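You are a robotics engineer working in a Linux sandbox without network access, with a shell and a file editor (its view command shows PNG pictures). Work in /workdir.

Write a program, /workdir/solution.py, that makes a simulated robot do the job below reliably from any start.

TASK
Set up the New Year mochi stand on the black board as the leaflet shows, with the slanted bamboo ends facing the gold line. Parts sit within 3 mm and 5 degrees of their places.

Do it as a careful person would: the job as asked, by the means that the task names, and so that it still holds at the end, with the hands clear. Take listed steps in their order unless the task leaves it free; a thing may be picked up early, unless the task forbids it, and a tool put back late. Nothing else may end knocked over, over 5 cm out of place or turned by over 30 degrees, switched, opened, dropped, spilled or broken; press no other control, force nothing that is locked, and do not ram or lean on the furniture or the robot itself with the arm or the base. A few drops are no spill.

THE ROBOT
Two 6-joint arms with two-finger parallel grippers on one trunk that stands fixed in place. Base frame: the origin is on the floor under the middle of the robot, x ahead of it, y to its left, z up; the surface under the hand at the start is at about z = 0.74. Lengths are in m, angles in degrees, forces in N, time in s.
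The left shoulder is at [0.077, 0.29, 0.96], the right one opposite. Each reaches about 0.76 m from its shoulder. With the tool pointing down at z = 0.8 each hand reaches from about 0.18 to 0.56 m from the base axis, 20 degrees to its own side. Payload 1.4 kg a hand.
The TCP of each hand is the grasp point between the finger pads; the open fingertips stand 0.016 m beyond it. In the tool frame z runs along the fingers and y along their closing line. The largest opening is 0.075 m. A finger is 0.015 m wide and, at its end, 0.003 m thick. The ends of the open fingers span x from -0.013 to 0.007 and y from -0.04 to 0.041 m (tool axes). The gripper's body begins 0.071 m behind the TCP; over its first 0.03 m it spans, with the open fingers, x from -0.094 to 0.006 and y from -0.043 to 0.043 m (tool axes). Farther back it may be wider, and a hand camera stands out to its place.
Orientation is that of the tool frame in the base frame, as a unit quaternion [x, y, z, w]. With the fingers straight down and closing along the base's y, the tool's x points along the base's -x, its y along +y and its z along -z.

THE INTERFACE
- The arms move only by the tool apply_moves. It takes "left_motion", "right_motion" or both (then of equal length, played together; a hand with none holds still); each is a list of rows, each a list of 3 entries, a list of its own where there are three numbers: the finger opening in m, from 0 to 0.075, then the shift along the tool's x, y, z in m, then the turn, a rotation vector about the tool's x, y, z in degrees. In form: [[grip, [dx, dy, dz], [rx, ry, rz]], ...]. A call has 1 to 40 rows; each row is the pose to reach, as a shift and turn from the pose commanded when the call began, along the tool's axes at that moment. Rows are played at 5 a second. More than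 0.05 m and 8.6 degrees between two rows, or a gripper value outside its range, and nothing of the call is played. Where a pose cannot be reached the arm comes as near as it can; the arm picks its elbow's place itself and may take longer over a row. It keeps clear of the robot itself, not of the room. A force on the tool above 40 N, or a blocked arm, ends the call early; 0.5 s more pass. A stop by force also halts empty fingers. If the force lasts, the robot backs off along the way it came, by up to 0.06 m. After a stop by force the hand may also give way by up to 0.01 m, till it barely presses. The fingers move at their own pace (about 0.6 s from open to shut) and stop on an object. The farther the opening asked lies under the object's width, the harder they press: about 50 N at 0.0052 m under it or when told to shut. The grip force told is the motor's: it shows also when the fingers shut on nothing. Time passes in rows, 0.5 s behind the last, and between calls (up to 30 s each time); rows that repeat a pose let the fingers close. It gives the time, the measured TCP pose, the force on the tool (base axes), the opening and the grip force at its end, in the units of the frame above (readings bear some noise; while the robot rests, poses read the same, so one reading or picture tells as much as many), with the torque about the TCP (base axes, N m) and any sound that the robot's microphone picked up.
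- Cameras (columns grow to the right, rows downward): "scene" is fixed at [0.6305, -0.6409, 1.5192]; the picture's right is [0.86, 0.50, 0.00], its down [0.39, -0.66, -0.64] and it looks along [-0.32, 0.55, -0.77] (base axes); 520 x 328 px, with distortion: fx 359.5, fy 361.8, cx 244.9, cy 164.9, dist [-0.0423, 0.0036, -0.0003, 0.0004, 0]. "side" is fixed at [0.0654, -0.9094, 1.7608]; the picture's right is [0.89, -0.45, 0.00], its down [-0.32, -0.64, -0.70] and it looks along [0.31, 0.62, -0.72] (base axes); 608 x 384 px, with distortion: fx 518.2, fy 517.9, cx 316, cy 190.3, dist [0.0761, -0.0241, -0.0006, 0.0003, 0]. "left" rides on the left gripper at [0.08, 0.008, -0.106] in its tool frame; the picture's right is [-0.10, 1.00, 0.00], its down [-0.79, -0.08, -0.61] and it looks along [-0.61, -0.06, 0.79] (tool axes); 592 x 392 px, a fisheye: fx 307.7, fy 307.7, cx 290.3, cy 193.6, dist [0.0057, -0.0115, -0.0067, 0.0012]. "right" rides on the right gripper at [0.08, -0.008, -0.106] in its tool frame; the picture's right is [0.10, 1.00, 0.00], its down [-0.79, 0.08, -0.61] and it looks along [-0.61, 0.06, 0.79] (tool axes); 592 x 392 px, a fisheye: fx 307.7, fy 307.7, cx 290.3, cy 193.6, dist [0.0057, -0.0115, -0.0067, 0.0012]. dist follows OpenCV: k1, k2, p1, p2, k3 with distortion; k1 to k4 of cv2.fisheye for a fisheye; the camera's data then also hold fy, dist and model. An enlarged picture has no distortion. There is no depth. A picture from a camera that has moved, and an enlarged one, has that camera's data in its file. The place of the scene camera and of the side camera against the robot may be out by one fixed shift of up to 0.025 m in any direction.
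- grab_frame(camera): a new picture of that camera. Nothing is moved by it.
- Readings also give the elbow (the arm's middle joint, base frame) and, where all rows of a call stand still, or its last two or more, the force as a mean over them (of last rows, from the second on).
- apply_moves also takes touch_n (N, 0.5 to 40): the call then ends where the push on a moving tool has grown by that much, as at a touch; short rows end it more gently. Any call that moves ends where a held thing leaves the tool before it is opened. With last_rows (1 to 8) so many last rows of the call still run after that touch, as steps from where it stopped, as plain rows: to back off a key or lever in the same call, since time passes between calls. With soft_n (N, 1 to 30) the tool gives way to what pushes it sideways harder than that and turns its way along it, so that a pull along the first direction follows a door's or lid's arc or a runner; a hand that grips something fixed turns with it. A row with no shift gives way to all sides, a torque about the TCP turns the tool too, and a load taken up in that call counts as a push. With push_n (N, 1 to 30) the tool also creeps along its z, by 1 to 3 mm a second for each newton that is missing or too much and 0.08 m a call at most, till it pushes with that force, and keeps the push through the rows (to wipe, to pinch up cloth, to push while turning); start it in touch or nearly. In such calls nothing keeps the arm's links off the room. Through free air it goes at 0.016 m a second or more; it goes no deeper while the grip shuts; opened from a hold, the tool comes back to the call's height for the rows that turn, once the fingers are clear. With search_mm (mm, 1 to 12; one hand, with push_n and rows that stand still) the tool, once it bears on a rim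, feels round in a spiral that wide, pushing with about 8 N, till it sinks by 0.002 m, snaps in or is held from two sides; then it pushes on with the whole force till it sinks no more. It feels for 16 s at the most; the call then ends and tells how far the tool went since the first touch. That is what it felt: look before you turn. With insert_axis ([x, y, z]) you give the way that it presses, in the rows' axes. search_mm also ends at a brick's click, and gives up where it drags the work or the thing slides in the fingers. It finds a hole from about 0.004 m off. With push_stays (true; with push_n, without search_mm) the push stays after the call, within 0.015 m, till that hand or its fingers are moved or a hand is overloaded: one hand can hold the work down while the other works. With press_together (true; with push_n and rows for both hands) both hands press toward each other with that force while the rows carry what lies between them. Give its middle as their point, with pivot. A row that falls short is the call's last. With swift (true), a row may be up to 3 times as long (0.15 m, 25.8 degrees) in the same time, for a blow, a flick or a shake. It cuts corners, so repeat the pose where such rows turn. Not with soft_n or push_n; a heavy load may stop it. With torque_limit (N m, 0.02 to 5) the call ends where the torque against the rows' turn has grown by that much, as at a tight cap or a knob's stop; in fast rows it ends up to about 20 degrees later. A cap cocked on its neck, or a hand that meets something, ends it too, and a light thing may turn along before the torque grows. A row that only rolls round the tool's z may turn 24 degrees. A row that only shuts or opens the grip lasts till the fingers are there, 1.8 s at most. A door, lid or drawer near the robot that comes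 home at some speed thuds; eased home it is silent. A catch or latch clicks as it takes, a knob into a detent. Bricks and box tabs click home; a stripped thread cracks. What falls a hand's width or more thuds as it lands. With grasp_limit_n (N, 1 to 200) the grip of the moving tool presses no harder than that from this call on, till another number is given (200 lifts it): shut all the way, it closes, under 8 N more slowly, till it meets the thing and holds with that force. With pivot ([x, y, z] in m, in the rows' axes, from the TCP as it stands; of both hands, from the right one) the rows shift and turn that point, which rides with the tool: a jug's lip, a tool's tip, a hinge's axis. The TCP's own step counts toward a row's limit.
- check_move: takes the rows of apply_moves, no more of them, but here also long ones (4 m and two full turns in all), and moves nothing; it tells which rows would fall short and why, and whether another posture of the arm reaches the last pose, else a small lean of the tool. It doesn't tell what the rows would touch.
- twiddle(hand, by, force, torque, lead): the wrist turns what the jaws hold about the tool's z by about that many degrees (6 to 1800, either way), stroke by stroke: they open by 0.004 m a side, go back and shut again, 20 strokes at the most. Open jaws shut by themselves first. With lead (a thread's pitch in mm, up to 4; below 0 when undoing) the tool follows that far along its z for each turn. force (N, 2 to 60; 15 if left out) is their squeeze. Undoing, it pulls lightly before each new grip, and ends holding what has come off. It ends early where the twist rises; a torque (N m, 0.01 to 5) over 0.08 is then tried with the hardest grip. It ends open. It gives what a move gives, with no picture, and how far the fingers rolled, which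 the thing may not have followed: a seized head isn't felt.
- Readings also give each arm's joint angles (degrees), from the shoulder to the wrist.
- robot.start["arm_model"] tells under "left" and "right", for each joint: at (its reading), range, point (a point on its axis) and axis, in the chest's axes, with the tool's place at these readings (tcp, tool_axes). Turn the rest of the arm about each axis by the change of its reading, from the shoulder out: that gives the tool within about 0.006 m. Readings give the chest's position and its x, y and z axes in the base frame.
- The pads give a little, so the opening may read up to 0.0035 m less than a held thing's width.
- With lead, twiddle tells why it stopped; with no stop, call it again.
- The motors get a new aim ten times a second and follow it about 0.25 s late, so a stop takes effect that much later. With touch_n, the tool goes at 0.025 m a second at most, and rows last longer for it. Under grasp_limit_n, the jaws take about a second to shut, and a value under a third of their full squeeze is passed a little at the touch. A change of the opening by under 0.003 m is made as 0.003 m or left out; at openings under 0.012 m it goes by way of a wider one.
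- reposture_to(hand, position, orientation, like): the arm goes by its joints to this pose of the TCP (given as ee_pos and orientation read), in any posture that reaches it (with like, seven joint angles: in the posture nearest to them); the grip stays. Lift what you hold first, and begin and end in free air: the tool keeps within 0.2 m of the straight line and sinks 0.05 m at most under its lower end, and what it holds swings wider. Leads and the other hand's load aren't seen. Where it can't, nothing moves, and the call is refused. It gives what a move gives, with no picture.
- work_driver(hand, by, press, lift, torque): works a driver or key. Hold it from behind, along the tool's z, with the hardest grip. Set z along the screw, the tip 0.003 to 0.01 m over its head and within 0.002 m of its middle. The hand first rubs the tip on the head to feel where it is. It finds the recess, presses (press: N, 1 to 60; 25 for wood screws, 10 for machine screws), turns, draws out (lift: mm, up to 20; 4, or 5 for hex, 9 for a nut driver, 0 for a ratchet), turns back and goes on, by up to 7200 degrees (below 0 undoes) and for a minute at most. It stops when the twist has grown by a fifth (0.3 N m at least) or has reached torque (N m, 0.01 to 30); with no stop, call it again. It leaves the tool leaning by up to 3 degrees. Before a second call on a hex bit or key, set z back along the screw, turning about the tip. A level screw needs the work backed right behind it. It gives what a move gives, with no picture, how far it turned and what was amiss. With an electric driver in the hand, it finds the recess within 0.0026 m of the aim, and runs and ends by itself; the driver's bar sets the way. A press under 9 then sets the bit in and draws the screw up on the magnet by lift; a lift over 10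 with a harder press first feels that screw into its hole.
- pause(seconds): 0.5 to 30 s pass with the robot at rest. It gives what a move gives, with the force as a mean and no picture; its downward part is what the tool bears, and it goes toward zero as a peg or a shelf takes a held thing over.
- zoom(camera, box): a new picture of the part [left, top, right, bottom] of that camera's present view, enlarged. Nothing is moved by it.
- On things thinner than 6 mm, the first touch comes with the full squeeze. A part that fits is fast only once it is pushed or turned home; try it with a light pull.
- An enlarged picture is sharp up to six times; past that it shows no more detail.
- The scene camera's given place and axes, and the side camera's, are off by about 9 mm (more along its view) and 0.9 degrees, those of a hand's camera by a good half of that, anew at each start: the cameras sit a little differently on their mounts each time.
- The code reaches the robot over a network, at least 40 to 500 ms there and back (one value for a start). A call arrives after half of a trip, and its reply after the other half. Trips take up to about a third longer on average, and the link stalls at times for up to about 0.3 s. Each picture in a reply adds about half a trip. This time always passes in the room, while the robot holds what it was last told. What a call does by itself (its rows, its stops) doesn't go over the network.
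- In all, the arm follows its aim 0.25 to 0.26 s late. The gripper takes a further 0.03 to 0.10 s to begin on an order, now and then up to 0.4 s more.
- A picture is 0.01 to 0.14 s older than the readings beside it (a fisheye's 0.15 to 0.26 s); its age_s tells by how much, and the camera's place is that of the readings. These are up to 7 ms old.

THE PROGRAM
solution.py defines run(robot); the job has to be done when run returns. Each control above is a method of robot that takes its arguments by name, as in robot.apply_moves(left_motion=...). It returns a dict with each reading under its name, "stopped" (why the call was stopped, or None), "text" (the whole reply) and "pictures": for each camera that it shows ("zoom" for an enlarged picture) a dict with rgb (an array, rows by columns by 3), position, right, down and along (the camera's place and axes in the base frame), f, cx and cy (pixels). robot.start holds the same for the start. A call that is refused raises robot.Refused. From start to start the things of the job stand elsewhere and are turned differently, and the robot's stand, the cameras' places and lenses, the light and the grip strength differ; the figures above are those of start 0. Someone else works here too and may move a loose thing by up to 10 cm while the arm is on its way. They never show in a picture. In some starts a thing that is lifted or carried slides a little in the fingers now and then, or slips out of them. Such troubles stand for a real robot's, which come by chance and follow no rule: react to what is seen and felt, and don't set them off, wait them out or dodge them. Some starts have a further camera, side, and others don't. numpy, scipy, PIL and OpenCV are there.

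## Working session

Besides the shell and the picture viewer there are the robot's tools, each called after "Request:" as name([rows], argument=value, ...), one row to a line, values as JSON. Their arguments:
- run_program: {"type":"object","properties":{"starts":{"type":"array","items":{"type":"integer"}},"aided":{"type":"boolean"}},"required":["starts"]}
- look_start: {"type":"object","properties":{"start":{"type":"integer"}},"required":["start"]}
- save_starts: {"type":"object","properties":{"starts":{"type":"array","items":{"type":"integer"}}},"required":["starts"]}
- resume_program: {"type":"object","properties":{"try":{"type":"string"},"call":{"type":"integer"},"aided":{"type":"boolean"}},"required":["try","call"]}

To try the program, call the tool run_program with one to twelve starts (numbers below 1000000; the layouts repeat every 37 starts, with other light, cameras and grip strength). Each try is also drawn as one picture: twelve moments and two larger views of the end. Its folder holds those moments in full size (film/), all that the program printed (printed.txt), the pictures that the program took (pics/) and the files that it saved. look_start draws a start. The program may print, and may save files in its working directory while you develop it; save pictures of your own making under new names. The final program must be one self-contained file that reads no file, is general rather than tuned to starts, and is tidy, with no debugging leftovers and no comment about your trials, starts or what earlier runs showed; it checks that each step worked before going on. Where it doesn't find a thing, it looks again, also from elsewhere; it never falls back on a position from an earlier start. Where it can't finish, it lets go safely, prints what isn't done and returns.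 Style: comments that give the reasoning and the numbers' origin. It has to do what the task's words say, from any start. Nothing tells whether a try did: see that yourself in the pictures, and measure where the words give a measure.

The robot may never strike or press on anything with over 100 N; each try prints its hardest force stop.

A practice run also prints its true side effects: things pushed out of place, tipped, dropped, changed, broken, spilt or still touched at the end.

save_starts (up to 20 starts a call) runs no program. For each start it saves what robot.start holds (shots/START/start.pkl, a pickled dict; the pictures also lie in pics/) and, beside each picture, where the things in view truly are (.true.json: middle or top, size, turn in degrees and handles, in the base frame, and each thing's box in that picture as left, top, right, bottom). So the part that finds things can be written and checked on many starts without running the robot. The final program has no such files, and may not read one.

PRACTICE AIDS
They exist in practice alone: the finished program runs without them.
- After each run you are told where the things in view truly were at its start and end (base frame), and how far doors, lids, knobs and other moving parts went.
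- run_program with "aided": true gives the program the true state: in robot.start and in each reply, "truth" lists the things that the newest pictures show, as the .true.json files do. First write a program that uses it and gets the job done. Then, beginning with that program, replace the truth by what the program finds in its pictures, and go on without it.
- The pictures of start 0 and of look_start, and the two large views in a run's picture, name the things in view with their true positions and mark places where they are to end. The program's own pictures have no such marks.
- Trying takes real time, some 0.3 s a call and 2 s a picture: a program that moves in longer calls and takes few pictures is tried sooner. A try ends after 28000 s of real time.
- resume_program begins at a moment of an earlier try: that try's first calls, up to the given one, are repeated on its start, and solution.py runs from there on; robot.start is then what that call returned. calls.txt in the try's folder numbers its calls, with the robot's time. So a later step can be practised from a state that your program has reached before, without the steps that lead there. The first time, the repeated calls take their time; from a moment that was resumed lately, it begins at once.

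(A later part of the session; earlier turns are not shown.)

```bash
cd /workdir; cat exp/base.py; cat exp/vis.py; cat exp/e3.py
```

```text
import time, pickle
import numpy as np
from scipy.spatial.transform import Rotation as Rot
JI=[0,1,3,4,5,6]
def rotm(v): return Rot.from_rotvec(v).as_matrix()
def rotv(R): return Rot.from_matrix(R).as_rotvec()
def Rz(a): return rotm([0,0,np.radians(a)])
def Ry(a): return rotm([0,np.radians(a),0])
def Rx(a): return rotm([np.radians(a),0,0])
DOWN=np.diag([-1.,1,-1])
class Kin:
    def __init__(s,m,chest=(0,0,0.96)):
        s.at=np.radians(np.array(m['at'])[JI]); s.rng=np.radians(np.array(m['range'])[JI])
        s.pt=np.array(m['point'])[JI]+chest; a=np.array(m['axis'])[JI]; s.ax=a/np.linalg.norm(a,axis=1)[:,None]
        s.p0=np.array(m['tcp'])+chest
        u,_,v=np.linalg.svd(np.array(m['tool_axes']).T); s.R0=u@v
    def fk(s,q,full=False):
        R=np.eye(3); t=np.zeros(3); ax=[]; pt=[]
        Rs=Rot.from_rotvec(s.ax*(q-s.at)[:,None]).as_matrix()
        for i in range(6):
            ax.append(R@s.ax[i]); pt.append(R@s.pt[i]+t)
            t=t+R@(s.pt[i]-Rs[i]@s.pt[i]); R=R@Rs[i]
        p=R@s.p0+t; R=R@s.R0
        if full: return p,R,np.array(ax),np.array(pt)
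        return p,R
    def jac(s,q):
        p,R,ax,pt=s.fk(q,True)
        return p,R,np.vstack([np.cross(ax,p-pt).T,ax.T])
    def ik(s,p,R,q):
        q=q.copy()
        for i in range(60):
            pc,Rc,J=s.jac(q); e=np.r_[p-pc,rotv(R@Rc.T)]
            if np.abs(e).max()<1e-6: break
            d=np.linalg.solve(J.T@J+1e-6*np.eye(6),J.T@e)
            q+=d*min(1,0.3/np.abs(d).max())
        ok=np.abs(e).max()<1e-4 and (q>s.rng[:,0]).all() and (q<s.rng[:,1]).all()
        return q,ok
class Arm:
    def __init__(s,robot,side):
        s.r=robot; s.side=side; s.k=Kin(robot.start['arm_model'][side]); s.grip=0.075; s.log=[]
        s.read(robot.start); s.cp,s.cR=s.p,s.R; s.cq=s.q.copy()
    def read(s,r):
        s.last=r
        s.p=np.array(r[s.side+'_ee_pos']); s.R=Rot.from_quat(r[s.side+'_orientation']).as_matrix()
        s.qr=np.radians(np.array(r[s.side+'_joint angles'])[JI])
        q=s.qr.copy()
        for i in range(2):
            pc,Rc,J=s.k.jac(q); e=np.r_[(s.p-pc)/1e-4,rotv(s.R@Rc.T)/6e-4,(s.qr-q)/5e-4]
            A=np.vstack([J[:3]/1e-4,J[3:]/6e-4,np.eye(6)/5e-4]); q=q+np.linalg.lstsq(A,e,rcond=None)[0]
        s.q=q; s.F=np.array(r[s.side+'_contact_force']); s.w=r[s.side+'_gripper_width']
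    def note(s,tag):
        s.log.append(dict(tag=tag,cq=s.cq.copy(),q=s.q.copy(),r={k:v for k,v in s.last.items() if k not in('pictures','arm_model','text')}))
    def reposture(s,p,R):
        r=s.r.reposture_to(hand=s.side,position=list(map(float,p)),orientation=Rot.from_matrix(R).as_quat().tolist())
        s.read(r); s.cp,s.cR=np.array(p,float),R; s.cq,_=s.k.ik(s.cp,R,s.q); s.note('rep'); return r
    def play(s,poses,tag='',**kw):
        rows=[[float(s.grip),(s.cR.T@(p-s.cp)).tolist(),np.degrees(rotv(s.cR.T@R)).tolist()] for p,R in poses]
        r=s.r.apply_moves(**{s.side+'_motion':rows},**kw)
        s.cp,s.cR=poses[-1]; s.read(r); s.cq,_=s.k.ik(s.cp,s.cR,s.q); s.note(tag)
        if r['stopped']: print('STOP',r['stopped'])
        return r
    def line(s,p,R,step=0.03,hold=0,tag='',**kw):
        p=np.array(p,float); v=rotv(s.cR.T@R)
        n=int(max(1,np.ceil(np.linalg.norm(p-s.cp)/step),np.ceil(np.degrees(np.linalg.norm(v))/7)))
        return s.play([(s.cp+(p-s.cp)*i/n,s.cR@rotm(v*i/n)) for i in list(range(1,n+1))+[n]*hold],tag,**kw)
    def joints(s,q,**kw):
        return s.line(*s.k.fk(q),**kw)
    def pause(s,t):
        s.read(s.r.pause(seconds=t)); s.note('pause')
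def proj(pic,P):
    P=np.atleast_2d(P)-pic['position']; c=P@np.array([pic['right'],pic['down'],pic['along']]).T
    return np.c_[pic['cx']+pic['f']*c[:,0]/c[:,2],pic['cy']+pic['f']*c[:,1]/c[:,2]]
def zoom_at(robot,cam,P,half):
    pic=robot.start['pictures'][cam]; u,v=proj(pic,P)[0]; H,W=pic['rgb'].shape[:2]
    h=half*pic['f']/np.linalg.norm(P-pic['position']); w=h*W/H
    return robot.zoom(camera=cam,box=[int(max(0,u-w)),int(max(0,v-h)),int(min(W,u+w)),int(min(H,v+h))])
def jpath(a,q,deg=6):
    n=int(np.ceil(np.abs(np.degrees(q-a.cq)).max()/deg*1.6))+1; q0=a.cq.copy()
    P=[a.k.fk(q0+(q-q0)*i/n) for i in range(1,n+1)]
    for i in range(0,n,40): a.play(P[i:i+40])
    a.cq=q.copy()
SHOTS=[]
def shoot(a,tag,box=None):
    r=a.r.grab_frame(camera=a.side) if box is None else a.r.zoom(camera=a.side,box=box)
    pic=list(r['pictures'].values())[0]
    SHOTS.append(dict(tag=tag,side=a.side,pic=pic,q=a.q.copy(),cq=a.cq.copy(),p=a.p,R=a.R,w=a.w,F=a.F))
    return pic
CAMP={'left':np.array([0.08,0.008,-0.106]),'right':np.array([0.08,-0.008,-0.106])}
def view_pose(a,target,yaw,tilt,dist,off=20):
    # tool pose whose camera sees target 'off' degrees from the tool z
    R=Rz(yaw)@Ry(-tilt)@DOWN
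    d=R@np.array([-np.sin(np.radians(off)),0,np.cos(np.radians(off))])
    return target-d*dist-R@CAMP[a.side],R
def truth(robot,name):
    return [t for t in robot.start['truth'] if t['name']==name]
import numpy as np, cv2
from scipy.spatial import ConvexHull
from scipy.spatial.transform import Rotation as Rot
def rotm(v): return cv2.Rodrigues(np.asarray(v,float))[0]
def rotv(R): return Rot.from_matrix(R).as_rotvec()
def unit(v): return v/np.linalg.norm(v,axis=-1,keepdims=True)
def pose(R=None,p=(0,0,0)):
    T=np.eye(4); T[:3,3]=p
    if R is not None: T[:3,:3]=R
    return T
def inv(T): return pose(T[:3,:3].T,-T[:3,:3].T@T[:3,3])
def tf(T,P): return P@T[:3,:3].T+T[:3,3]
def nudge(T,d): return pose(rotm(d[3:])@T[:3,:3],T[:3,3]+d[:3])
def diff(A,B): return np.r_[A[:3,3]-B[:3,3],rotv(A[:3,:3]@B[:3,:3].T)]
class View:
    def __init__(s,pic):
        s.rgb=np.asarray(pic['rgb']); s.img=s.rgb.astype(np.float32)
        s.f=np.array([pic['f'],pic.get('fy',pic['f'])]); s.c=np.array([pic['cx'],pic['cy']])
        s.k=np.r_[pic.get('dist',[]),np.zeros(5)][:5]; s.fish=pic.get('model')=='fisheye'
        u,_,v=np.linalg.svd(np.c_[pic['right'],pic['down'],pic['along']])
        s.T=pose(u@v,pic['position']); s.T0=s.T.copy()
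    def lens(s,C):
        k=s.k
        if s.fish:
            r=np.hypot(C[:,0],C[:,1])+1e-12; t=np.minimum(np.arctan2(r,C[:,2]),1.4); t2=t*t
            xy=C[:,:2]*(t*(1+t2*(k[0]+t2*(k[1]+t2*(k[2]+t2*k[3]))))/r)[:,None]
        else:
            xy=C[:,:2]/np.maximum(C[:,2:],1e-3); r2=np.minimum((xy**2).sum(1),2)
            xy=xy*(1+r2*(k[0]+r2*(k[1]+r2*k[4])))[:,None]
        return xy*s.f+s.c+PIX
    def project(s,P): return s.lens((np.atleast_2d(P)-s.T[:3,3])@s.T[:3,:3])
    def rays(s,uv):
        xy=(np.atleast_2d(uv)-s.c-PIX)/s.f; rd=np.hypot(*xy.T)+1e-12; k=s.k; r=rd.copy()
        for _ in range(8):
            t2=r*r
            r=rd/(1+t2*(k[0]+t2*(k[1]+t2*(k[2]+t2*k[3]))) if s.fish else 1+t2*(k[0]+t2*(k[1]+t2*k[4])))
        t=r if s.fish else np.arctan(r)
        return np.c_[xy*(np.sin(t)/rd)[:,None],np.cos(t)]@s.T[:3,:3].T
    def on_plane(s,uv,z):
        d=s.rays(uv); return s.T[:3,3]+d*((z-s.T[2,3])/d[:,2])[:,None]
    def inside(s,uv,m=3):
        h,w=s.rgb.shape[:2]; ok=(uv[:,0]>m)&(uv[:,0]<w-1-m)&(uv[:,1]>m)&(uv[:,1]<h-1-m)
        if s.fish: ok&=np.hypot(*((uv-s.c)/s.f).T)<0.99
        return ok
    def sample(s,uv,img=None):
        uv=uv.astype(np.float32); sh=uv.shape[:-1]; uv=uv.reshape(sh[0],-1,2)
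        o=cv2.remap(s.img if img is None else img,uv[...,0],uv[...,1],cv2.INTER_LINEAR,borderMode=cv2.BORDER_REPLICATE)
        return o.reshape(sh+o.shape[2:])
PIX=0.0
class Solid:
    def __init__(s,pts):
        s.pts=np.asarray(pts,float); e=ConvexHull(s.pts).equations
        s.eq=e[np.unique(e.round(5),axis=0,return_index=True)[1]]
    def depth(s,P): return (P@s.eq[:,:3].T+s.eq[:,3]).max(-1)
    def hides(s,eye,P,grow):
        a=s.eq[:,:3]@eye+s.eq[:,3]-grow; b=(P-eye)@s.eq[:,:3].T
        b=np.where(np.abs(b)<1e-12,1e-12,b); t=-a/b
        return np.maximum(np.where(b<0,t,-1).max(1),0)<np.minimum(np.where(b>0,t,9).min(1),1)
def box(x,y,z): return Solid([(a,b,c) for a in x for b in y for c in z])
LIGHT,DARK,RED,WHITE,GREEN,ANY=range(6)
CONTRAST=np.array([[.6,.6,.2],[-.6,-.6,-.2],[1,-.8,-.4],[-.1,.1,1],[-.9,.5,-.2],[0,0,0]])
def seg(a,b,out,kind,step=0.003,end=0.001):
    a,b=np.array(a,float),np.array(b,float); L=np.linalg.norm(b-a); n=max(2,int(round(L/step)))
    t=np.linspace(end/L,1-end/L,n)[:,None]
    return np.c_[a+(b-a)*t,np.tile(np.r_[(b-a)/L,out,kind],(n,1))]
def loop(xy,z,kind,sign=1,**kw):
    rows=[]
    for a,b in zip(xy,np.roll(xy,-1,0)):
        d=unit(np.subtract(b,a)); rows.append(seg([*a,z],[*b,z],sign*np.array([d[1],-d[0],0]),kind,**kw))
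    return np.vstack(rows)
def rect(x0,x1,y0,y1): return np.array([(x0,y0),(x1,y0),(x1,y1),(x0,y1)])
def circle(c,r,kind,sign=1,n=40):
    a=np.arange(n)*2*np.pi/n; u=np.c_[np.cos(a),np.sin(a),0*a]
    return np.c_[c+r*u,-u[:,1],u[:,0],0*a,sign*u,np.full(n,kind)]
def find_edges(view,uv,n,kind,reach):
    t=np.arange(-reach-2,reach+2.01,0.5); side=np.c_[-n[:,1],n[:,0]]
    prof=sum(view.sample(uv[:,None]+t[:,None]*n[:,None]+k*side[:,None]) for k in(-1,0,1))/3
    g=prof[:,:-2]-prof[:,2:]; g=(g[:,:-2]+2*g[:,1:-1]+g[:,2:])/4; t=t[2:-2]
    sc=np.where((kind==ANY)[:,None],np.linalg.norm(g,axis=2)*0.7,(g*CONTRAST[kind][:,None]).sum(2))
    m=sc[:,1:-1]; peak=(m>=sc[:,:-2])&(m>sc[:,2:])&(m>3)
    rank=np.where(peak,np.sqrt(np.maximum(m,0))*np.exp(-0.7*(t[1:-1]/(reach+0.5))**2),0)
    j=rank.argmax(1); i=np.arange(len(j)); a,b,c=sc[i,j],sc[i,j+1],sc[i,j+2]
    off=t[j+1]+0.25*(a-c)/np.minimum(a-2*b+c,-1e-6)
    return off,np.where(rank[i,j]>0,b,0)
def normals(view,P,Tn,O):
    uv=view.project(P); t=unit(view.project(P+1e-4*Tn)-uv); n=np.c_[-t[:,1],t[:,0]]
    o=((view.project(P+1e-4*O)-uv)*n).sum(1)
    return uv,n*np.sign(o+1e-12)[:,None]
def fit(view,edges,T,sigma,reach=(8,5,3,2,2),T0=None):
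    """pose of a model in the world given view.T ; edges(T)->(N,10) visible samples in model frame"""
    T0=T if T0 is None else T0; W=np.diag(1/np.square(sigma))
    for r in reach:
        E=edges(T); P=tf(T,E[:,:3]); uv,n=normals(view,P,E[:,3:6]@T[:3,:3].T,E[:,6:9]@T[:3,:3].T)
        ok=view.inside(uv); E,P,uv,n=E[ok],P[ok],uv[ok],n[ok]
        if len(E)<10: return T,None,dict(n=0,good=0,rms=9)
        off,st=find_edges(view,uv,n,E[:,9].astype(int),r)
        G=np.stack([((view.project(P+1e-5*e)-uv)*n).sum(1)*1e5 for e in np.eye(3)],1)
        J=np.c_[G,np.cross(P-T[:3,3],G)]; w0=np.minimum(st/15,1); d=np.zeros(6); e0=diff(T,T0)
        for sc in (r,r/2,r/3,max(r/4,0.5),max(r/4,0.5)):
            res=off-J@d; w=w0/(1+(res/sc)**2)**2/max(1,r/3)**2
            H=J.T@(J*w[:,None])+W; d=np.linalg.solve(H,J.T@(w*off)-W@e0)
        T=nudge(T,d); res=off-J@d
    good=(st>0)&(np.abs(res)<1)
    return T,H-W,dict(n=len(E),good=good.mean(),rms=np.sqrt(np.mean(res[good]**2)) if good.any() else 9,uv=uv,nn=n,off=off,st=st,E=E,res=res,w=w)
def draw(view,info,scale=2):
    im=cv2.resize(view.rgb[...,::-1],None,fx=scale,fy=scale,interpolation=cv2.INTER_CUBIC)
    for inf in info if isinstance(info,list) else [info]:
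      if inf['n']:
        for uv,r,s in zip(inf['uv'],inf['res'],inf['st']):
            cv2.circle(im,tuple(np.round(((uv+.5)*scale-.5)*16).astype(int)),20,(0,255,0) if s>0 and abs(r)<1 else (255,0,255),-1,cv2.LINE_AA,4)
    return im
def finger(sign,w):
    pts=[(x,sign*(w/2+y),z) for x,z,ys in((.007,.012,(0,.003)),(-.006,.012,(0,.003)),(.007,-.07,(.002,.026)),(-.055,-.038,(.001,.018)),(-.094,-.057,(.002,.026)),(-.094,-.07,(.002,.026)),(.007,-.057,(.002,.026))) for y in ys]
    return Solid(pts)
def hand_solids(w): return [finger(1,w),finger(-1,w),box((-.094,.009),(-.045,.045),(-.09,-.068))]
def run(robot):
    A={s:Arm(robot,s) for s in('left','right')}
    B=np.array(truth(robot,'lacquer board')[0]['centre']); B[2]=0.76
    rng=np.random.default_rng(1)
    park={'left':([0.22,0.52,1.0],Rz(50)@DOWN),'right':([0.22,-0.52,1.0],Rz(-50)@DOWN)}
    for s in A: A[s].reposture(*park[s])
    for s,a in A.items():
        sg=1 if s=='right' else -1
        n=0
        while n<22:
            yaw=sg*rng.uniform(-60,110); tilt=rng.uniform(-15,40); dist=rng.uniform(0.22,0.42)
            p,R=view_pose(a,B+rng.uniform(-0.03,0.03,3)*[1,1,0],yaw,tilt,dist,rng.uniform(15,25))
            q,ok=a.k.ik(p,R,np.radians([20,30,80,60,90,0]))
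            if not ok or p[2]<0.93 or p[0]>0.5 or p[0]<0.2 or (np.minimum(q-a.k.rng[:,0],a.k.rng[:,1]-q)<0.06).any(): continue
            path=[a.k.fk(a.cq+(q-a.cq)*t)[0] for t in np.linspace(0,1,10)]
            if min(x[2] for x in path)<0.925 or max(x[0] for x in path)>0.52: continue
            jpath(a,q); a.pause(1.5); shoot(a,'board'); n+=1
        shoot(a,'fingers',[180,100,400,246])
        a.grip=0.0; a.line(a.cp,a.cR,hold=5); shoot(a,'closed'); a.grip=0.075
        jpath(a,a.k.ik(np.array(park[s][0]),park[s][1],np.radians([20,30,80,60,90,0]))[0])
    for cam in('scene','side'):
        for dy in(-0.08,0,0.08): 
            SHOTS.append(dict(tag='fixed',side=cam,pic=zoom_at(robot,cam,B+[0,dy,0],0.08)['pictures']['zoom']))
    pickle.dump((SHOTS,robot.start['arm_model'],robot.start['truth']),open('shots.pkl','wb'))
```

View /workdir/start0/pics/000_scene.png

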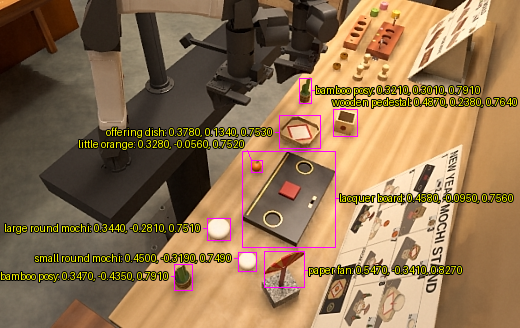

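```bash
cd /workdir; cat tmp/bfit.py; cat tmp/cal3.py; cat mont.py; python3 - <<'E'
import json,glob
for s in range(20):
    t={}
    for f in sorted(glob.glob(f'shots/{s}/pics/*.true.json')):
        d=json.load(open(f))
        items=d if isinstance(d,list) else d.get('things',d)
        for i in items:
            t[(i['name'],tuple(i.get('centre',i.get('middle',[0])))) ]=i
    short={'lacquer board':'B','wooden pedestal':'ped','offering dish':'dish','large round mochi':'L','small round mochi':'S','little orange':'or','paper fan':'fan','bamboo posy':'posy'}
    print(s,' '.join(f"{short[k[0]]}({k[1][0]:.2f},{k[1][1]:.2f},{v.get('yaw')})" for k,v in sorted(t.items()) if k[0] in short))
E
```

```text
import sys; sys.path.insert(0,'exp'); sys.path.insert(0,'.')
import pickle, vis
from vis import *
from mont import mont
np.set_printoptions(precision=4,suppress=True,linewidth=200)
vis.PIX=float(sys.argv[1]); GAM=float(sys.argv[2])
names='xf xb yw th ringx ringy ro ri lx0 lx1 ly bt bh bw bs sx sw s0 s1 gz bias'.split()
par=dict(xf=-.070,xb=.082,yw=.13,th=.022,ringx=0,ringy=.098,ro=.024,ri=.020,lx0=-.064,lx1=-.060,ly=.122,bt=.0215,bh=.010,bw=.023,bs=.008,sx=.066,sw=.004,s0=.0075,s1=.02,gz=0.0002,bias=0)
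def model(p):
    class q: pass
    q.__dict__ if 0 else None
    for k,v in p.items(): setattr(q,k,v)
    E=[loop(rect(q.xf,q.xb,-q.yw,q.yw),0,DARK,step=.005),loop(rect(q.xf,q.xb,-q.yw,q.yw),-q.th,DARK,step=.005)]
    E+=[circle([q.ringx,s*q.ringy,q.gz],r,LIGHT,g) for s in(1,-1) for r,g in((q.ro,1),(q.ri,-1))]
    E+=[loop(rect(q.lx0,q.lx1,-q.ly,q.ly),q.gz,LIGHT,step=.004)]
    E+=[loop(rect(q.sx-q.sw,q.sx+q.sw,*sorted((s*q.s0,s*q.s1))),q.gz,LIGHT,step=.002,end=.0015) for s in(1,-1)]
    E+=[loop(rect(-w,w,-w,w),z,RED,step=.002) for w,z in((q.bt,q.bh),(q.bw,q.bs),(q.bw,0))]
    return E
def cat(p,ns=None):
    E=model(p)
    if ns is not None:
        E=[e if len(e)==n else None for e,n in zip(E,ns)]
    return E
def vis_mask(E,eye,p):
    # keep silhouette edges of the slab and of the block only
    out=[]
    blk=Solid([(a*w,b*w,z) for a in(1,-1) for b in(1,-1) for w,z in((p['bt'],p['bh']),(p['bw'],p['bs']),(p['bw'],0))])
    slab=box((p['xf'],p['xb']),(-p['yw'],p['yw']),(-p['th'],0))
    for i,e in enumerate(E):
        if i<2 or i>=len(E)-3:
            s=slab if i<2 else blk
            r=unit(e[:,:3]-eye); n=unit(np.cross(r,e[:,3:6]))
            side=((s.pts[None]-e[:,None,:3])*n[:,None]).sum(2)
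            m=(side.max(1)<2e-5)|(side.min(1)>-2e-5)
            e[:,6:9]=-n*np.sign(side.mean(1))[:,None]
            if i==1: m[:]=False
        else: m=~blk.hides(eye,e[:,:3],0.001)
        out.append(m)
    return np.concatenate(out)
data=[]
for st in(0,2,3):
    S,am,tr=pickle.load(open(f'runs/006_start{st}/shots.pkl','rb'))
    B=np.array([t for t in tr if t['name']=='lacquer board'][0]['centre'])+[-.006,0,0]; B[2]=.762
    for s in S:
        if s['tag']=='fixed': continue
        v=View(s['pic']); v.img0=v.img; v.img=(255*(v.img/255)**GAM).astype(np.float32); data.append(dict(st=st,s=s,v=v,B=pose(None,B),T=None,am=am))
def edges_for(d,p):
    v=d['v']; s=d['s']; Tt=pose(s['R'],s['p']); hs=hand_solids(s['w'])
    def f(T,idx=False):
        eye=tf(inv(T),v.T[:3,3]); E=model(p); m=vis_mask(E,eye,p); E=np.vstack(E)
        P=tf(inv(Tt)@T,E[:,:3]); e2=tf(inv(Tt),v.T[:3,3])
        for h in hs: m&=~h.hides(e2,P,0.006)
        return np.c_[E,np.arange(len(E))][m]
    return f
for d in data:
    v=d['v']; im=v.img0; red=((im[...,0]>1.9*im[...,1])&(im[...,0]>90)&(im[...,1]<1.5*im[...,2]+10)).astype(np.uint8)
    n,lab,stt,cen=cv2.connectedComponentsWithStats(red); u0=v.project(d['B'][:3,3]+[0,0,.01])[0]
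    c=[i for i in range(1,n) if stt[i,4]>150]; i=min(c,key=lambda i:np.linalg.norm(cen[i]-u0))
    a=v.rays(u0)[0]; b=v.rays(cen[i])[0]; C=pose(None,v.T[:3,3])
    T=C@pose(rotm(np.cross(a,b)))@inv(C)@d['B']
    d['T'],d['H'],d['info']=fit(v,edges_for(d,par),T,[.02]*3+[.08]*3,(14,12,10,8,6,4,3,2,2))
from scipy.linalg import solve
free=[k for k in names if k not in('yw','th')]
for it in range(1):
    A=np.zeros((len(free),)*2); b=np.zeros(len(free))
    for d in data:
        inf=d['info']; v=d['v']; T=d['T']
        if inf['good']<0.6: continue
        idx=inf['E'][:,10].astype(int); E0=np.vstack(model(par)); P=tf(T,E0[idx,:3]); n=inf['nn']; uv=v.project(P)
        G=np.stack([((v.project(P+1e-5*e)-uv)*n).sum(1)*1e5 for e in np.eye(3)],1); Jp=np.c_[G,np.cross(P-T[:3,3],G)]
        Jm=[]
        for k in free:
            if k=='bias': Jm.append(np.where(inf['E'][:,9]==DARK,-1,1)*(inf['E'][:,9]!=RED)*1e3); continue
            p=dict(par); p[k]+=1e-7; Jm.append((G*((np.vstack(model(p))[idx,:3]-E0[idx,:3])@T[:3,:3].T)).sum(1)*1e7)
        Jm=np.array(Jm).T; w=np.sqrt(inf['w']); Q,_=np.linalg.qr(Jp*w[:,None]); Jm=Jm*w[:,None]; r=inf['res']*w
        Jm-=Q@(Q.T@Jm); r=r-Q@(Q.T@r); A+=Jm.T@Jm; b+=Jm.T@r
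    dx=solve(A+np.eye(len(A)),b)
    for k,x in zip(free,dx): par[k]=par[k]+x if k!='bias' else x
    print({k:float(round(v*1000,2)) for k,v in par.items()})
    for d in []: d['T'],d['H'],d['info']=fit(d['v'],edges_for(d,par),d['T'],[.02]*3+[.08]*3,(4,3,2,2))
    print(np.mean([d['info']['rms'] for d in data]),np.round([d['info']['good'] for d in data],2) if it==2 else [np.mean([d['info']['rms'] for d in data[i:i+22]]).round(3) for i in range(0,144,24)])
mont([draw(d['v'],d['info'],1.6) for d in [data[i] for i in(3,25,22,60)]],'tmp/a.png',2)
pickle.dump([dict(st=d['st'],side=d['s']['side'],tag=d['s']['tag'],q=d['s']['q'],cq=d['s']['cq'],p=d['s']['p'],R=d['s']['R'],cam0=d['v'].T,camB=inv(d['T'])@d['v'].T,H=d['H'],T=d['T'],B=d['B'],good=d['info']['good'],am=d['am']) for d in data],open('tmp/cal.pkl','wb'))
import pickle,sys
for f in('10_geometry','20_kinematics'): exec(open(f'src/{f}.py').read())
np.set_printoptions(precision=2,suppress=True,linewidth=220,formatter={'float':lambda x:f'{x:6.2f}'})
D=[d for d in pickle.load(open('tmp/cal.pkl','rb')) if d['tag']=='board' and d['good']>0.7]
KP=np.array([80,80,80,10,10,10.])
def run(mode,verbose=False):
  tot=[];X=[]
  for st in(0,2,3):
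    for side in('left','right'):
        G=[d for d in D if d['st']==st and d['side']==side]; k=Kinematics({'arm_model':G[0]['am'],'chest position':[0,0,.96]},side)
        Q=np.array([d['q'] for d in G]); E=np.array([d['cq'] for d in G])-Q; Tr=np.array([pose(d['R'],d['p']) for d in G]); C0=np.array([d['cam0'] for d in G])
        if verbose and st==0: print('fk',np.abs(offset(k.forward(Q),Tr)).max(0)*1000,'ik',np.abs(k.inverse(k.forward(Q))-Q).max())
        M=inv(Tr)@C0; M0=pose(Rotation.from_matrix(M[:,:3,:3]).mean().as_matrix(),[.08,-.008*k.sign,-.106])
        if verbose and st==0: print(repr(M0.round(4).tolist()))
        TA=k.weight_torque(Q); Ls=np.array([np.linalg.cholesky(np.linalg.inv(np.linalg.inv(d['H'])*0.4**2+np.diag([1e-4]*3+[4e-4]*3)**2)).T for d in G])
        Tm=np.array([d['T'] for d in G]); B=G[0]['B']
        sig=np.r_[np.array([.4,.5,.8,2,2,2])*DEG,[.005]*3,[.01]*3,np.array([.1,.1,.1,.3,.3,.3])*DEG,np.array([.2]*6)*DEG,[.002]*3,[.02,.02,1e-9]]
        def errs(x):
            x=x[:,None]
            if mode=='e': dq=x[...,12:18]*TA+x[...,18:24]*np.tanh(E/0.004)
            else: t=-TA*np.array([1,1,1,mode[1],mode[1],1])+KP*E; dq=x[...,12:18]*t+x[...,18:24]*np.tanh(t/(mode[0]*np.array([8,8,8,1,1,1])))
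            C=k.forward(Q+x[...,:6]+dq)@nudged(M0,x[:,0,6:12])[:,None]
            C=(pose(rotm(x[:,0,27:30]),k.base)@pose(p=-k.base))[:,None]@C
            return offset(C0@inv(C)@shifted(B,x[...,24:27]),Tm)
        y=np.zeros(len(sig))
        for it in range(4):
            Y=np.vstack([y,y+1e-3*np.eye(len(y))]); R=np.c_[np.einsum('nij,knj->kni',Ls,errs(Y*sig)).reshape(len(Y),-1),Y]
            y=y-np.linalg.lstsq((R[1:]-R[0]).T*1e3,R[0],rcond=None)[0]
        x=y*sig; tot.append((R[0]**2).sum()/len(G)); X.append(x)
        if verbose: print(st,side[0],'off',x[:6]/DEG,'mount',x[6:9]*1000,x[9:12]/DEG,'\n    el',x[12:18]/DEG,'bl',x[18:24]/DEG,'B',x[24:27]*1000,x[27:29]/DEG, errs(x[None])[0].std(0)*[1e3,1e3,1e3,57,57,57])
  print(mode,np.array(tot),np.mean(tot))
  return X
run('e')
for m in((.01,1),(.03,1),(.03,0),(.03,.5),(.03,1.5),(.06,1)): run(m)
X=run((.03,1),True); pickle.dump(X,open('tmp/X.pkl','wb'))
import sys, cv2, numpy as np
def mont(files, out, cols=2, scale=1.0):
    ims=[cv2.imread(f) if isinstance(f,str) else f for f in files]
    h=max(i.shape[0] for i in ims); w=max(i.shape[1] for i in ims)
    rows=(len(ims)+cols-1)//cols
    M=np.zeros((rows*h,cols*w,3),np.uint8)
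    for k,i in enumerate(ims):
        r,c=divmod(k,cols); M[r*h:r*h+i.shape[0],c*w:c*w+i.shape[1]]=i
    if scale!=1: M=cv2.resize(M,None,fx=scale,fy=scale,interpolation=cv2.INTER_CUBIC if scale>1 else cv2.INTER_AREA)
    cv2.imwrite(out,M)
if __name__=='__main__':
    mont(sys.argv[4:],sys.argv[1],int(sys.argv[2]),float(sys.argv[3]))
0 posy(0.32,0.30,-132.0) posy(0.35,-0.43,-126.0) B(0.46,-0.10,-90.0) L(0.34,-0.28,-64.0) or(0.33,-0.06,90.0) dish(0.38,0.13,-95.0) fan(0.55,-0.34,-122.0) S(0.45,-0.32,103.0) ped(0.49,0.24,9.0)
1 posy(0.38,-0.09,-167.0) posy(0.41,0.39,28.0) B(0.51,0.06,-90.0) L(0.51,-0.32,-127.0) or(0.35,0.13,64.0) dish(0.54,0.33,95.0) fan(0.58,-0.21,-90.0) S(0.47,-0.14,-167.0) ped(0.38,0.03,28.0)
2 posy(0.47,-0.45,104.0) posy(0.50,0.36,110.0) B(0.51,-0.04,-90.0) L(0.35,-0.11,-61.0) or(0.36,0.05,-117.0) dish(0.54,0.24,86.0) fan(0.53,-0.33,-96.0) S(0.39,-0.35,46.0) ped(0.41,0.22,93.0)
3 posy(0.32,-0.11,9.0) posy(0.39,0.22,-6.0) B(0.46,0.01,-90.0) L(0.35,-0.23,178.0) or(0.31,0.04,-41.0) dish(0.56,0.30,-111.0) fan(0.49,-0.30,-117.0) S(0.61,-0.32,107.0) ped(0.40,0.43,128.0)
4 posy(0.36,-0.46,-20.0) posy(0.44,0.20,154.0) B(0.46,-0.10,-90.0) L(0.38,-0.32,-11.0) or(0.49,-0.45,-113.0) dish(0.56,0.18,42.0) fan(0.49,-0.36,-55.0) S(0.32,-0.03,-17.0) ped(0.34,0.12,131.0)
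5 posy(0.48,0.14,-139.0) posy(0.60,-0.30,64.0) B(0.56,-0.10,-90.0) L(0.45,-0.36,30.0) or(0.46,-0.28,52.0) dish(0.60,0.23,51.0) fan(0.70,-0.37,-104.0) S(0.56,-0.48,-130.0) ped(0.42,0.00,52.0)
6 posy(0.35,0.17,78.0) posy(0.39,-0.04,-135.0) B(0.51,0.06,-90.0) L(0.44,-0.17,65.0) or(0.51,-0.26,-115.0) dish(0.50,0.28,-164.0) fan(0.58,-0.21,-91.0) S(0.39,-0.26,-166.0) ped(0.66,0.29,32.0)
7 posy(0.32,0.00,118.0) posy(0.34,-0.07,-13.0) B(0.46,-0.04,-90.0) L(0.41,-0.44,53.0) or(0.34,-0.17,81.0) dish(0.34,0.34,-81.0) fan(0.55,-0.24,-110.0) S(0.33,-0.28,-18.0) ped(0.45,0.34,-73.0)
8 posy(0.33,-0.29,126.0) posy(0.57,0.29,54.0) B(0.46,-0.10,-90.0) L(0.57,-0.46,112.0) or(0.42,-0.27,-72.0) dish(0.41,0.25,-31.0) fan(0.49,-0.34,-108.0) S(0.35,-0.51,-24.0) ped(0.32,0.11,-100.0)
9 posy(0.31,-0.43,50.0) posy(0.32,0.13,-75.0) B(0.46,-0.04,-90.0) L(0.32,0.05,98.0) or(0.45,-0.41,-58.0) dish(0.51,0.29,136.0) fan(0.53,-0.24,-101.0) S(0.41,-0.33,54.0) ped(0.34,0.33,171.0)
10 posy(0.32,-0.21,-25.0) posy(0.36,0.27,72.0) B(0.46,-0.04,-90.0) L(0.40,-0.38,-114.0) or(0.51,-0.29,-86.0) dish(0.51,0.37,-80.0) fan(0.59,-0.32,-114.0) S(0.29,-0.10,179.0) ped(0.39,0.19,-107.0)
11 posy(0.37,0.02,-75.0) posy(0.55,-0.37,27.0) B(0.51,0.01,-90.0) L(0.45,-0.22,-18.0) or(0.47,-0.37,-43.0) dish(0.45,0.24,-99.0) fan(0.64,-0.27,-95.0) S(0.53,-0.24,176.0) ped(0.37,0.41,-151.0)
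12 posy(0.43,0.39,-144.0) posy(0.46,-0.29,-165.0) B(0.51,0.06,-90.0) L(0.46,-0.17,-19.0) or(0.33,-0.06,128.0) dish(0.55,0.36,-167.0) fan(0.58,-0.20,-83.0) S(0.31,-0.16,180.0) ped(0.36,0.05,40.0)
13 posy(0.30,0.15,113.0) posy(0.52,-0.29,55.0) B(0.46,-0.04,-90.0) L(0.30,-0.30,75.0) or(0.33,-0.04,16.0) dish(0.45,0.20,125.0) fan(0.60,-0.32,-57.0) S(0.32,-0.41,-70.0) ped(0.32,0.28,127.0)
14 posy(0.32,0.04,99.0) posy(0.46,-0.28,84.0) B(0.46,-0.04,-90.0) L(0.54,-0.43,168.0) or(0.34,-0.47,-72.0) dish(0.38,0.20,87.0) fan(0.55,-0.33,-119.0) S(0.35,-0.29,140.0) ped(0.32,-0.10,-131.0)
15 posy(0.50,0.09,-70.0) posy(0.53,-0.43,63.0) B(0.56,-0.10,-90.0) L(0.40,-0.08,135.0) or(0.40,-0.16,-119.0) dish(0.60,0.24,93.0) fan(0.61,-0.34,-122.0) S(0.42,-0.23,96.0) ped(0.43,0.08,-175.0)
16 posy(0.39,0.18,142.0) posy(0.53,-0.30,-178.0) B(0.46,-0.04,-90.0) L(0.66,-0.24,-22.0) or(0.33,-0.06,74.0) dish(0.51,0.19,0.0) fan(0.45,-0.24,-99.0) S(0.42,-0.44,-168.0) ped(0.54,0.35,9.0)
17 posy(0.35,0.14,-177.0) posy(0.37,-0.12,-41.0) B(0.51,0.01,-90.0) L(0.41,-0.32,87.0) or(0.69,-0.36,-127.0) dish(0.49,0.24,123.0) fan(0.53,-0.24,-84.0) S(0.38,-0.20,47.0) ped(0.55,0.36,-175.0)
18 posy(0.40,0.39,-81.0) posy(0.69,-0.26,-18.0) B(0.51,0.01,-90.0) L(0.39,-0.18,-148.0) or(0.35,0.07,137.0) dish(0.53,0.33,172.0) fan(0.50,-0.20,-116.0) S(0.37,-0.03,-134.0) ped(0.37,0.17,-46.0)
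19 posy(0.36,0.34,-89.0) posy(0.41,-0.07,74.0) B(0.46,0.10,-90.0) L(0.32,0.14,-56.0) or(0.32,0.04,102.0) dish(0.61,0.38,158.0) fan(0.51,-0.20,-89.0) S(0.34,-0.14,-169.0) ped(0.33,0.24,4.0)
```

```bash
cd /workdir; ls runs/001_start0 runs/001_start0/pics runs/003_start15/pics runs/004_start0/pics pics | head -120; cat exp/e1.py; cat exp/e2.py | head -60
```

```text
pics:

runs/001_start0:
calls.txt
film
film.png
pics
printed.txt
solution.py

runs/001_start0/pics:
000_left.json
000_left.png
000_right.json
000_right.png
000_scene.json
000_scene.png
000_side.json
000_side.png
001_zoom.json
001_zoom.png
002_zoom.json
002_zoom.png
003_zoom.json
003_zoom.png
004_zoom.json
004_zoom.png
005_zoom.json
005_zoom.png
006_zoom.json
006_zoom.png
007_zoom.json
007_zoom.png
008_zoom.json
008_zoom.png
009_zoom.json
009_zoom.png
010_zoom.json
010_zoom.png
011_zoom.json
011_zoom.png

runs/003_start15/pics:
000_left.json
000_left.png
000_right.json
000_right.png
000_scene.json
000_scene.png
000_side.json
000_side.png
001_zoom.json
001_zoom.png
002_zoom.json
002_zoom.png
003_zoom.json
003_zoom.png
004_zoom.json
004_zoom.png
005_zoom.json
005_zoom.png
006_zoom.json
006_zoom.png
007_zoom.json
007_zoom.png
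008_zoom.json
008_zoom.png
013_right.json
013_right.png
014_zoom.json
014_zoom.png
015_zoom.json
015_zoom.png
016_zoom.json
016_zoom.png

runs/004_start0/pics:
000_left.json
000_left.png
000_right.json
000_right.png
000_scene.json
000_scene.png
000_side.json
000_side.png
def run(robot):
    a=Arm(robot,'right')
    a.reposture([0.42,-0.2,0.95],DOWN)
    for i in range(4): a.pause(0.5)
    q0=a.cq.copy()
    for d in [1,2,3,3.3,3.6,3,2.5,2,1.5,1,0.5,0,-0.5,-1,-1.2,-1.4,-1,-0.5,0,0.5,1,1.5,2,2.2,2.4,2.6,-3,0]:
        a.joints(q0+np.radians(d)*np.array([1,1,1,1.5,1.5,1.5]),tag=f'{d}')
        a.pause(0.5); a.pause(1.5)
    pickle.dump(a.log,open('log.pkl','wb'))
def run(robot):
    a=Arm(robot,'right'); b=Arm(robot,'left')
    b.reposture([0.25,0.5,1.0],Rz(40)@DOWN)
    a.reposture([0.33,-0.25,1.0],DOWN)
    sc=robot.start['pictures']['scene']
    P=np.array([0.50,-0.22,1.05])
    for name,g in (('y',0.075),('y',0.0),('x',0.0),('x',0.075)):
        a.grip=g
        c=P-0.07*np.array([0.86,0.5,0]); v=c-sc['position']; v/=np.linalg.norm(v)
        z=np.cross(v,[0,0,1]); z/=np.linalg.norm(z)
        if name=='y': y=v; x=np.cross(y,z)
        else: x=v; y=np.cross(z,x)
        R=np.c_[x,y,z]; q,ok=a.k.ik(P,R,a.cq); print(np.degrees(q),ok)
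        jpath(a,q); a.pause(2)
        r=zoom_at(robot,'scene',c,0.13); r=zoom_at(robot,'scene',P-0.03*z,0.06); zoom_at(robot,'side',c,0.13); robot.grab_frame(camera='right')
    pickle.dump(a.log,open('log.pkl','wb'))
```

```bash
cd /workdir; python3 mont.py tmp/a.png 3 1 runs/003_start15/pics/00[1-8]_zoom.png runs/003_start15/pics/01[456]_zoom.png; python3 mont.py tmp/b.png 3 1 runs/001_start0/pics/0*_zoom.png
```

```text
(no output)
```

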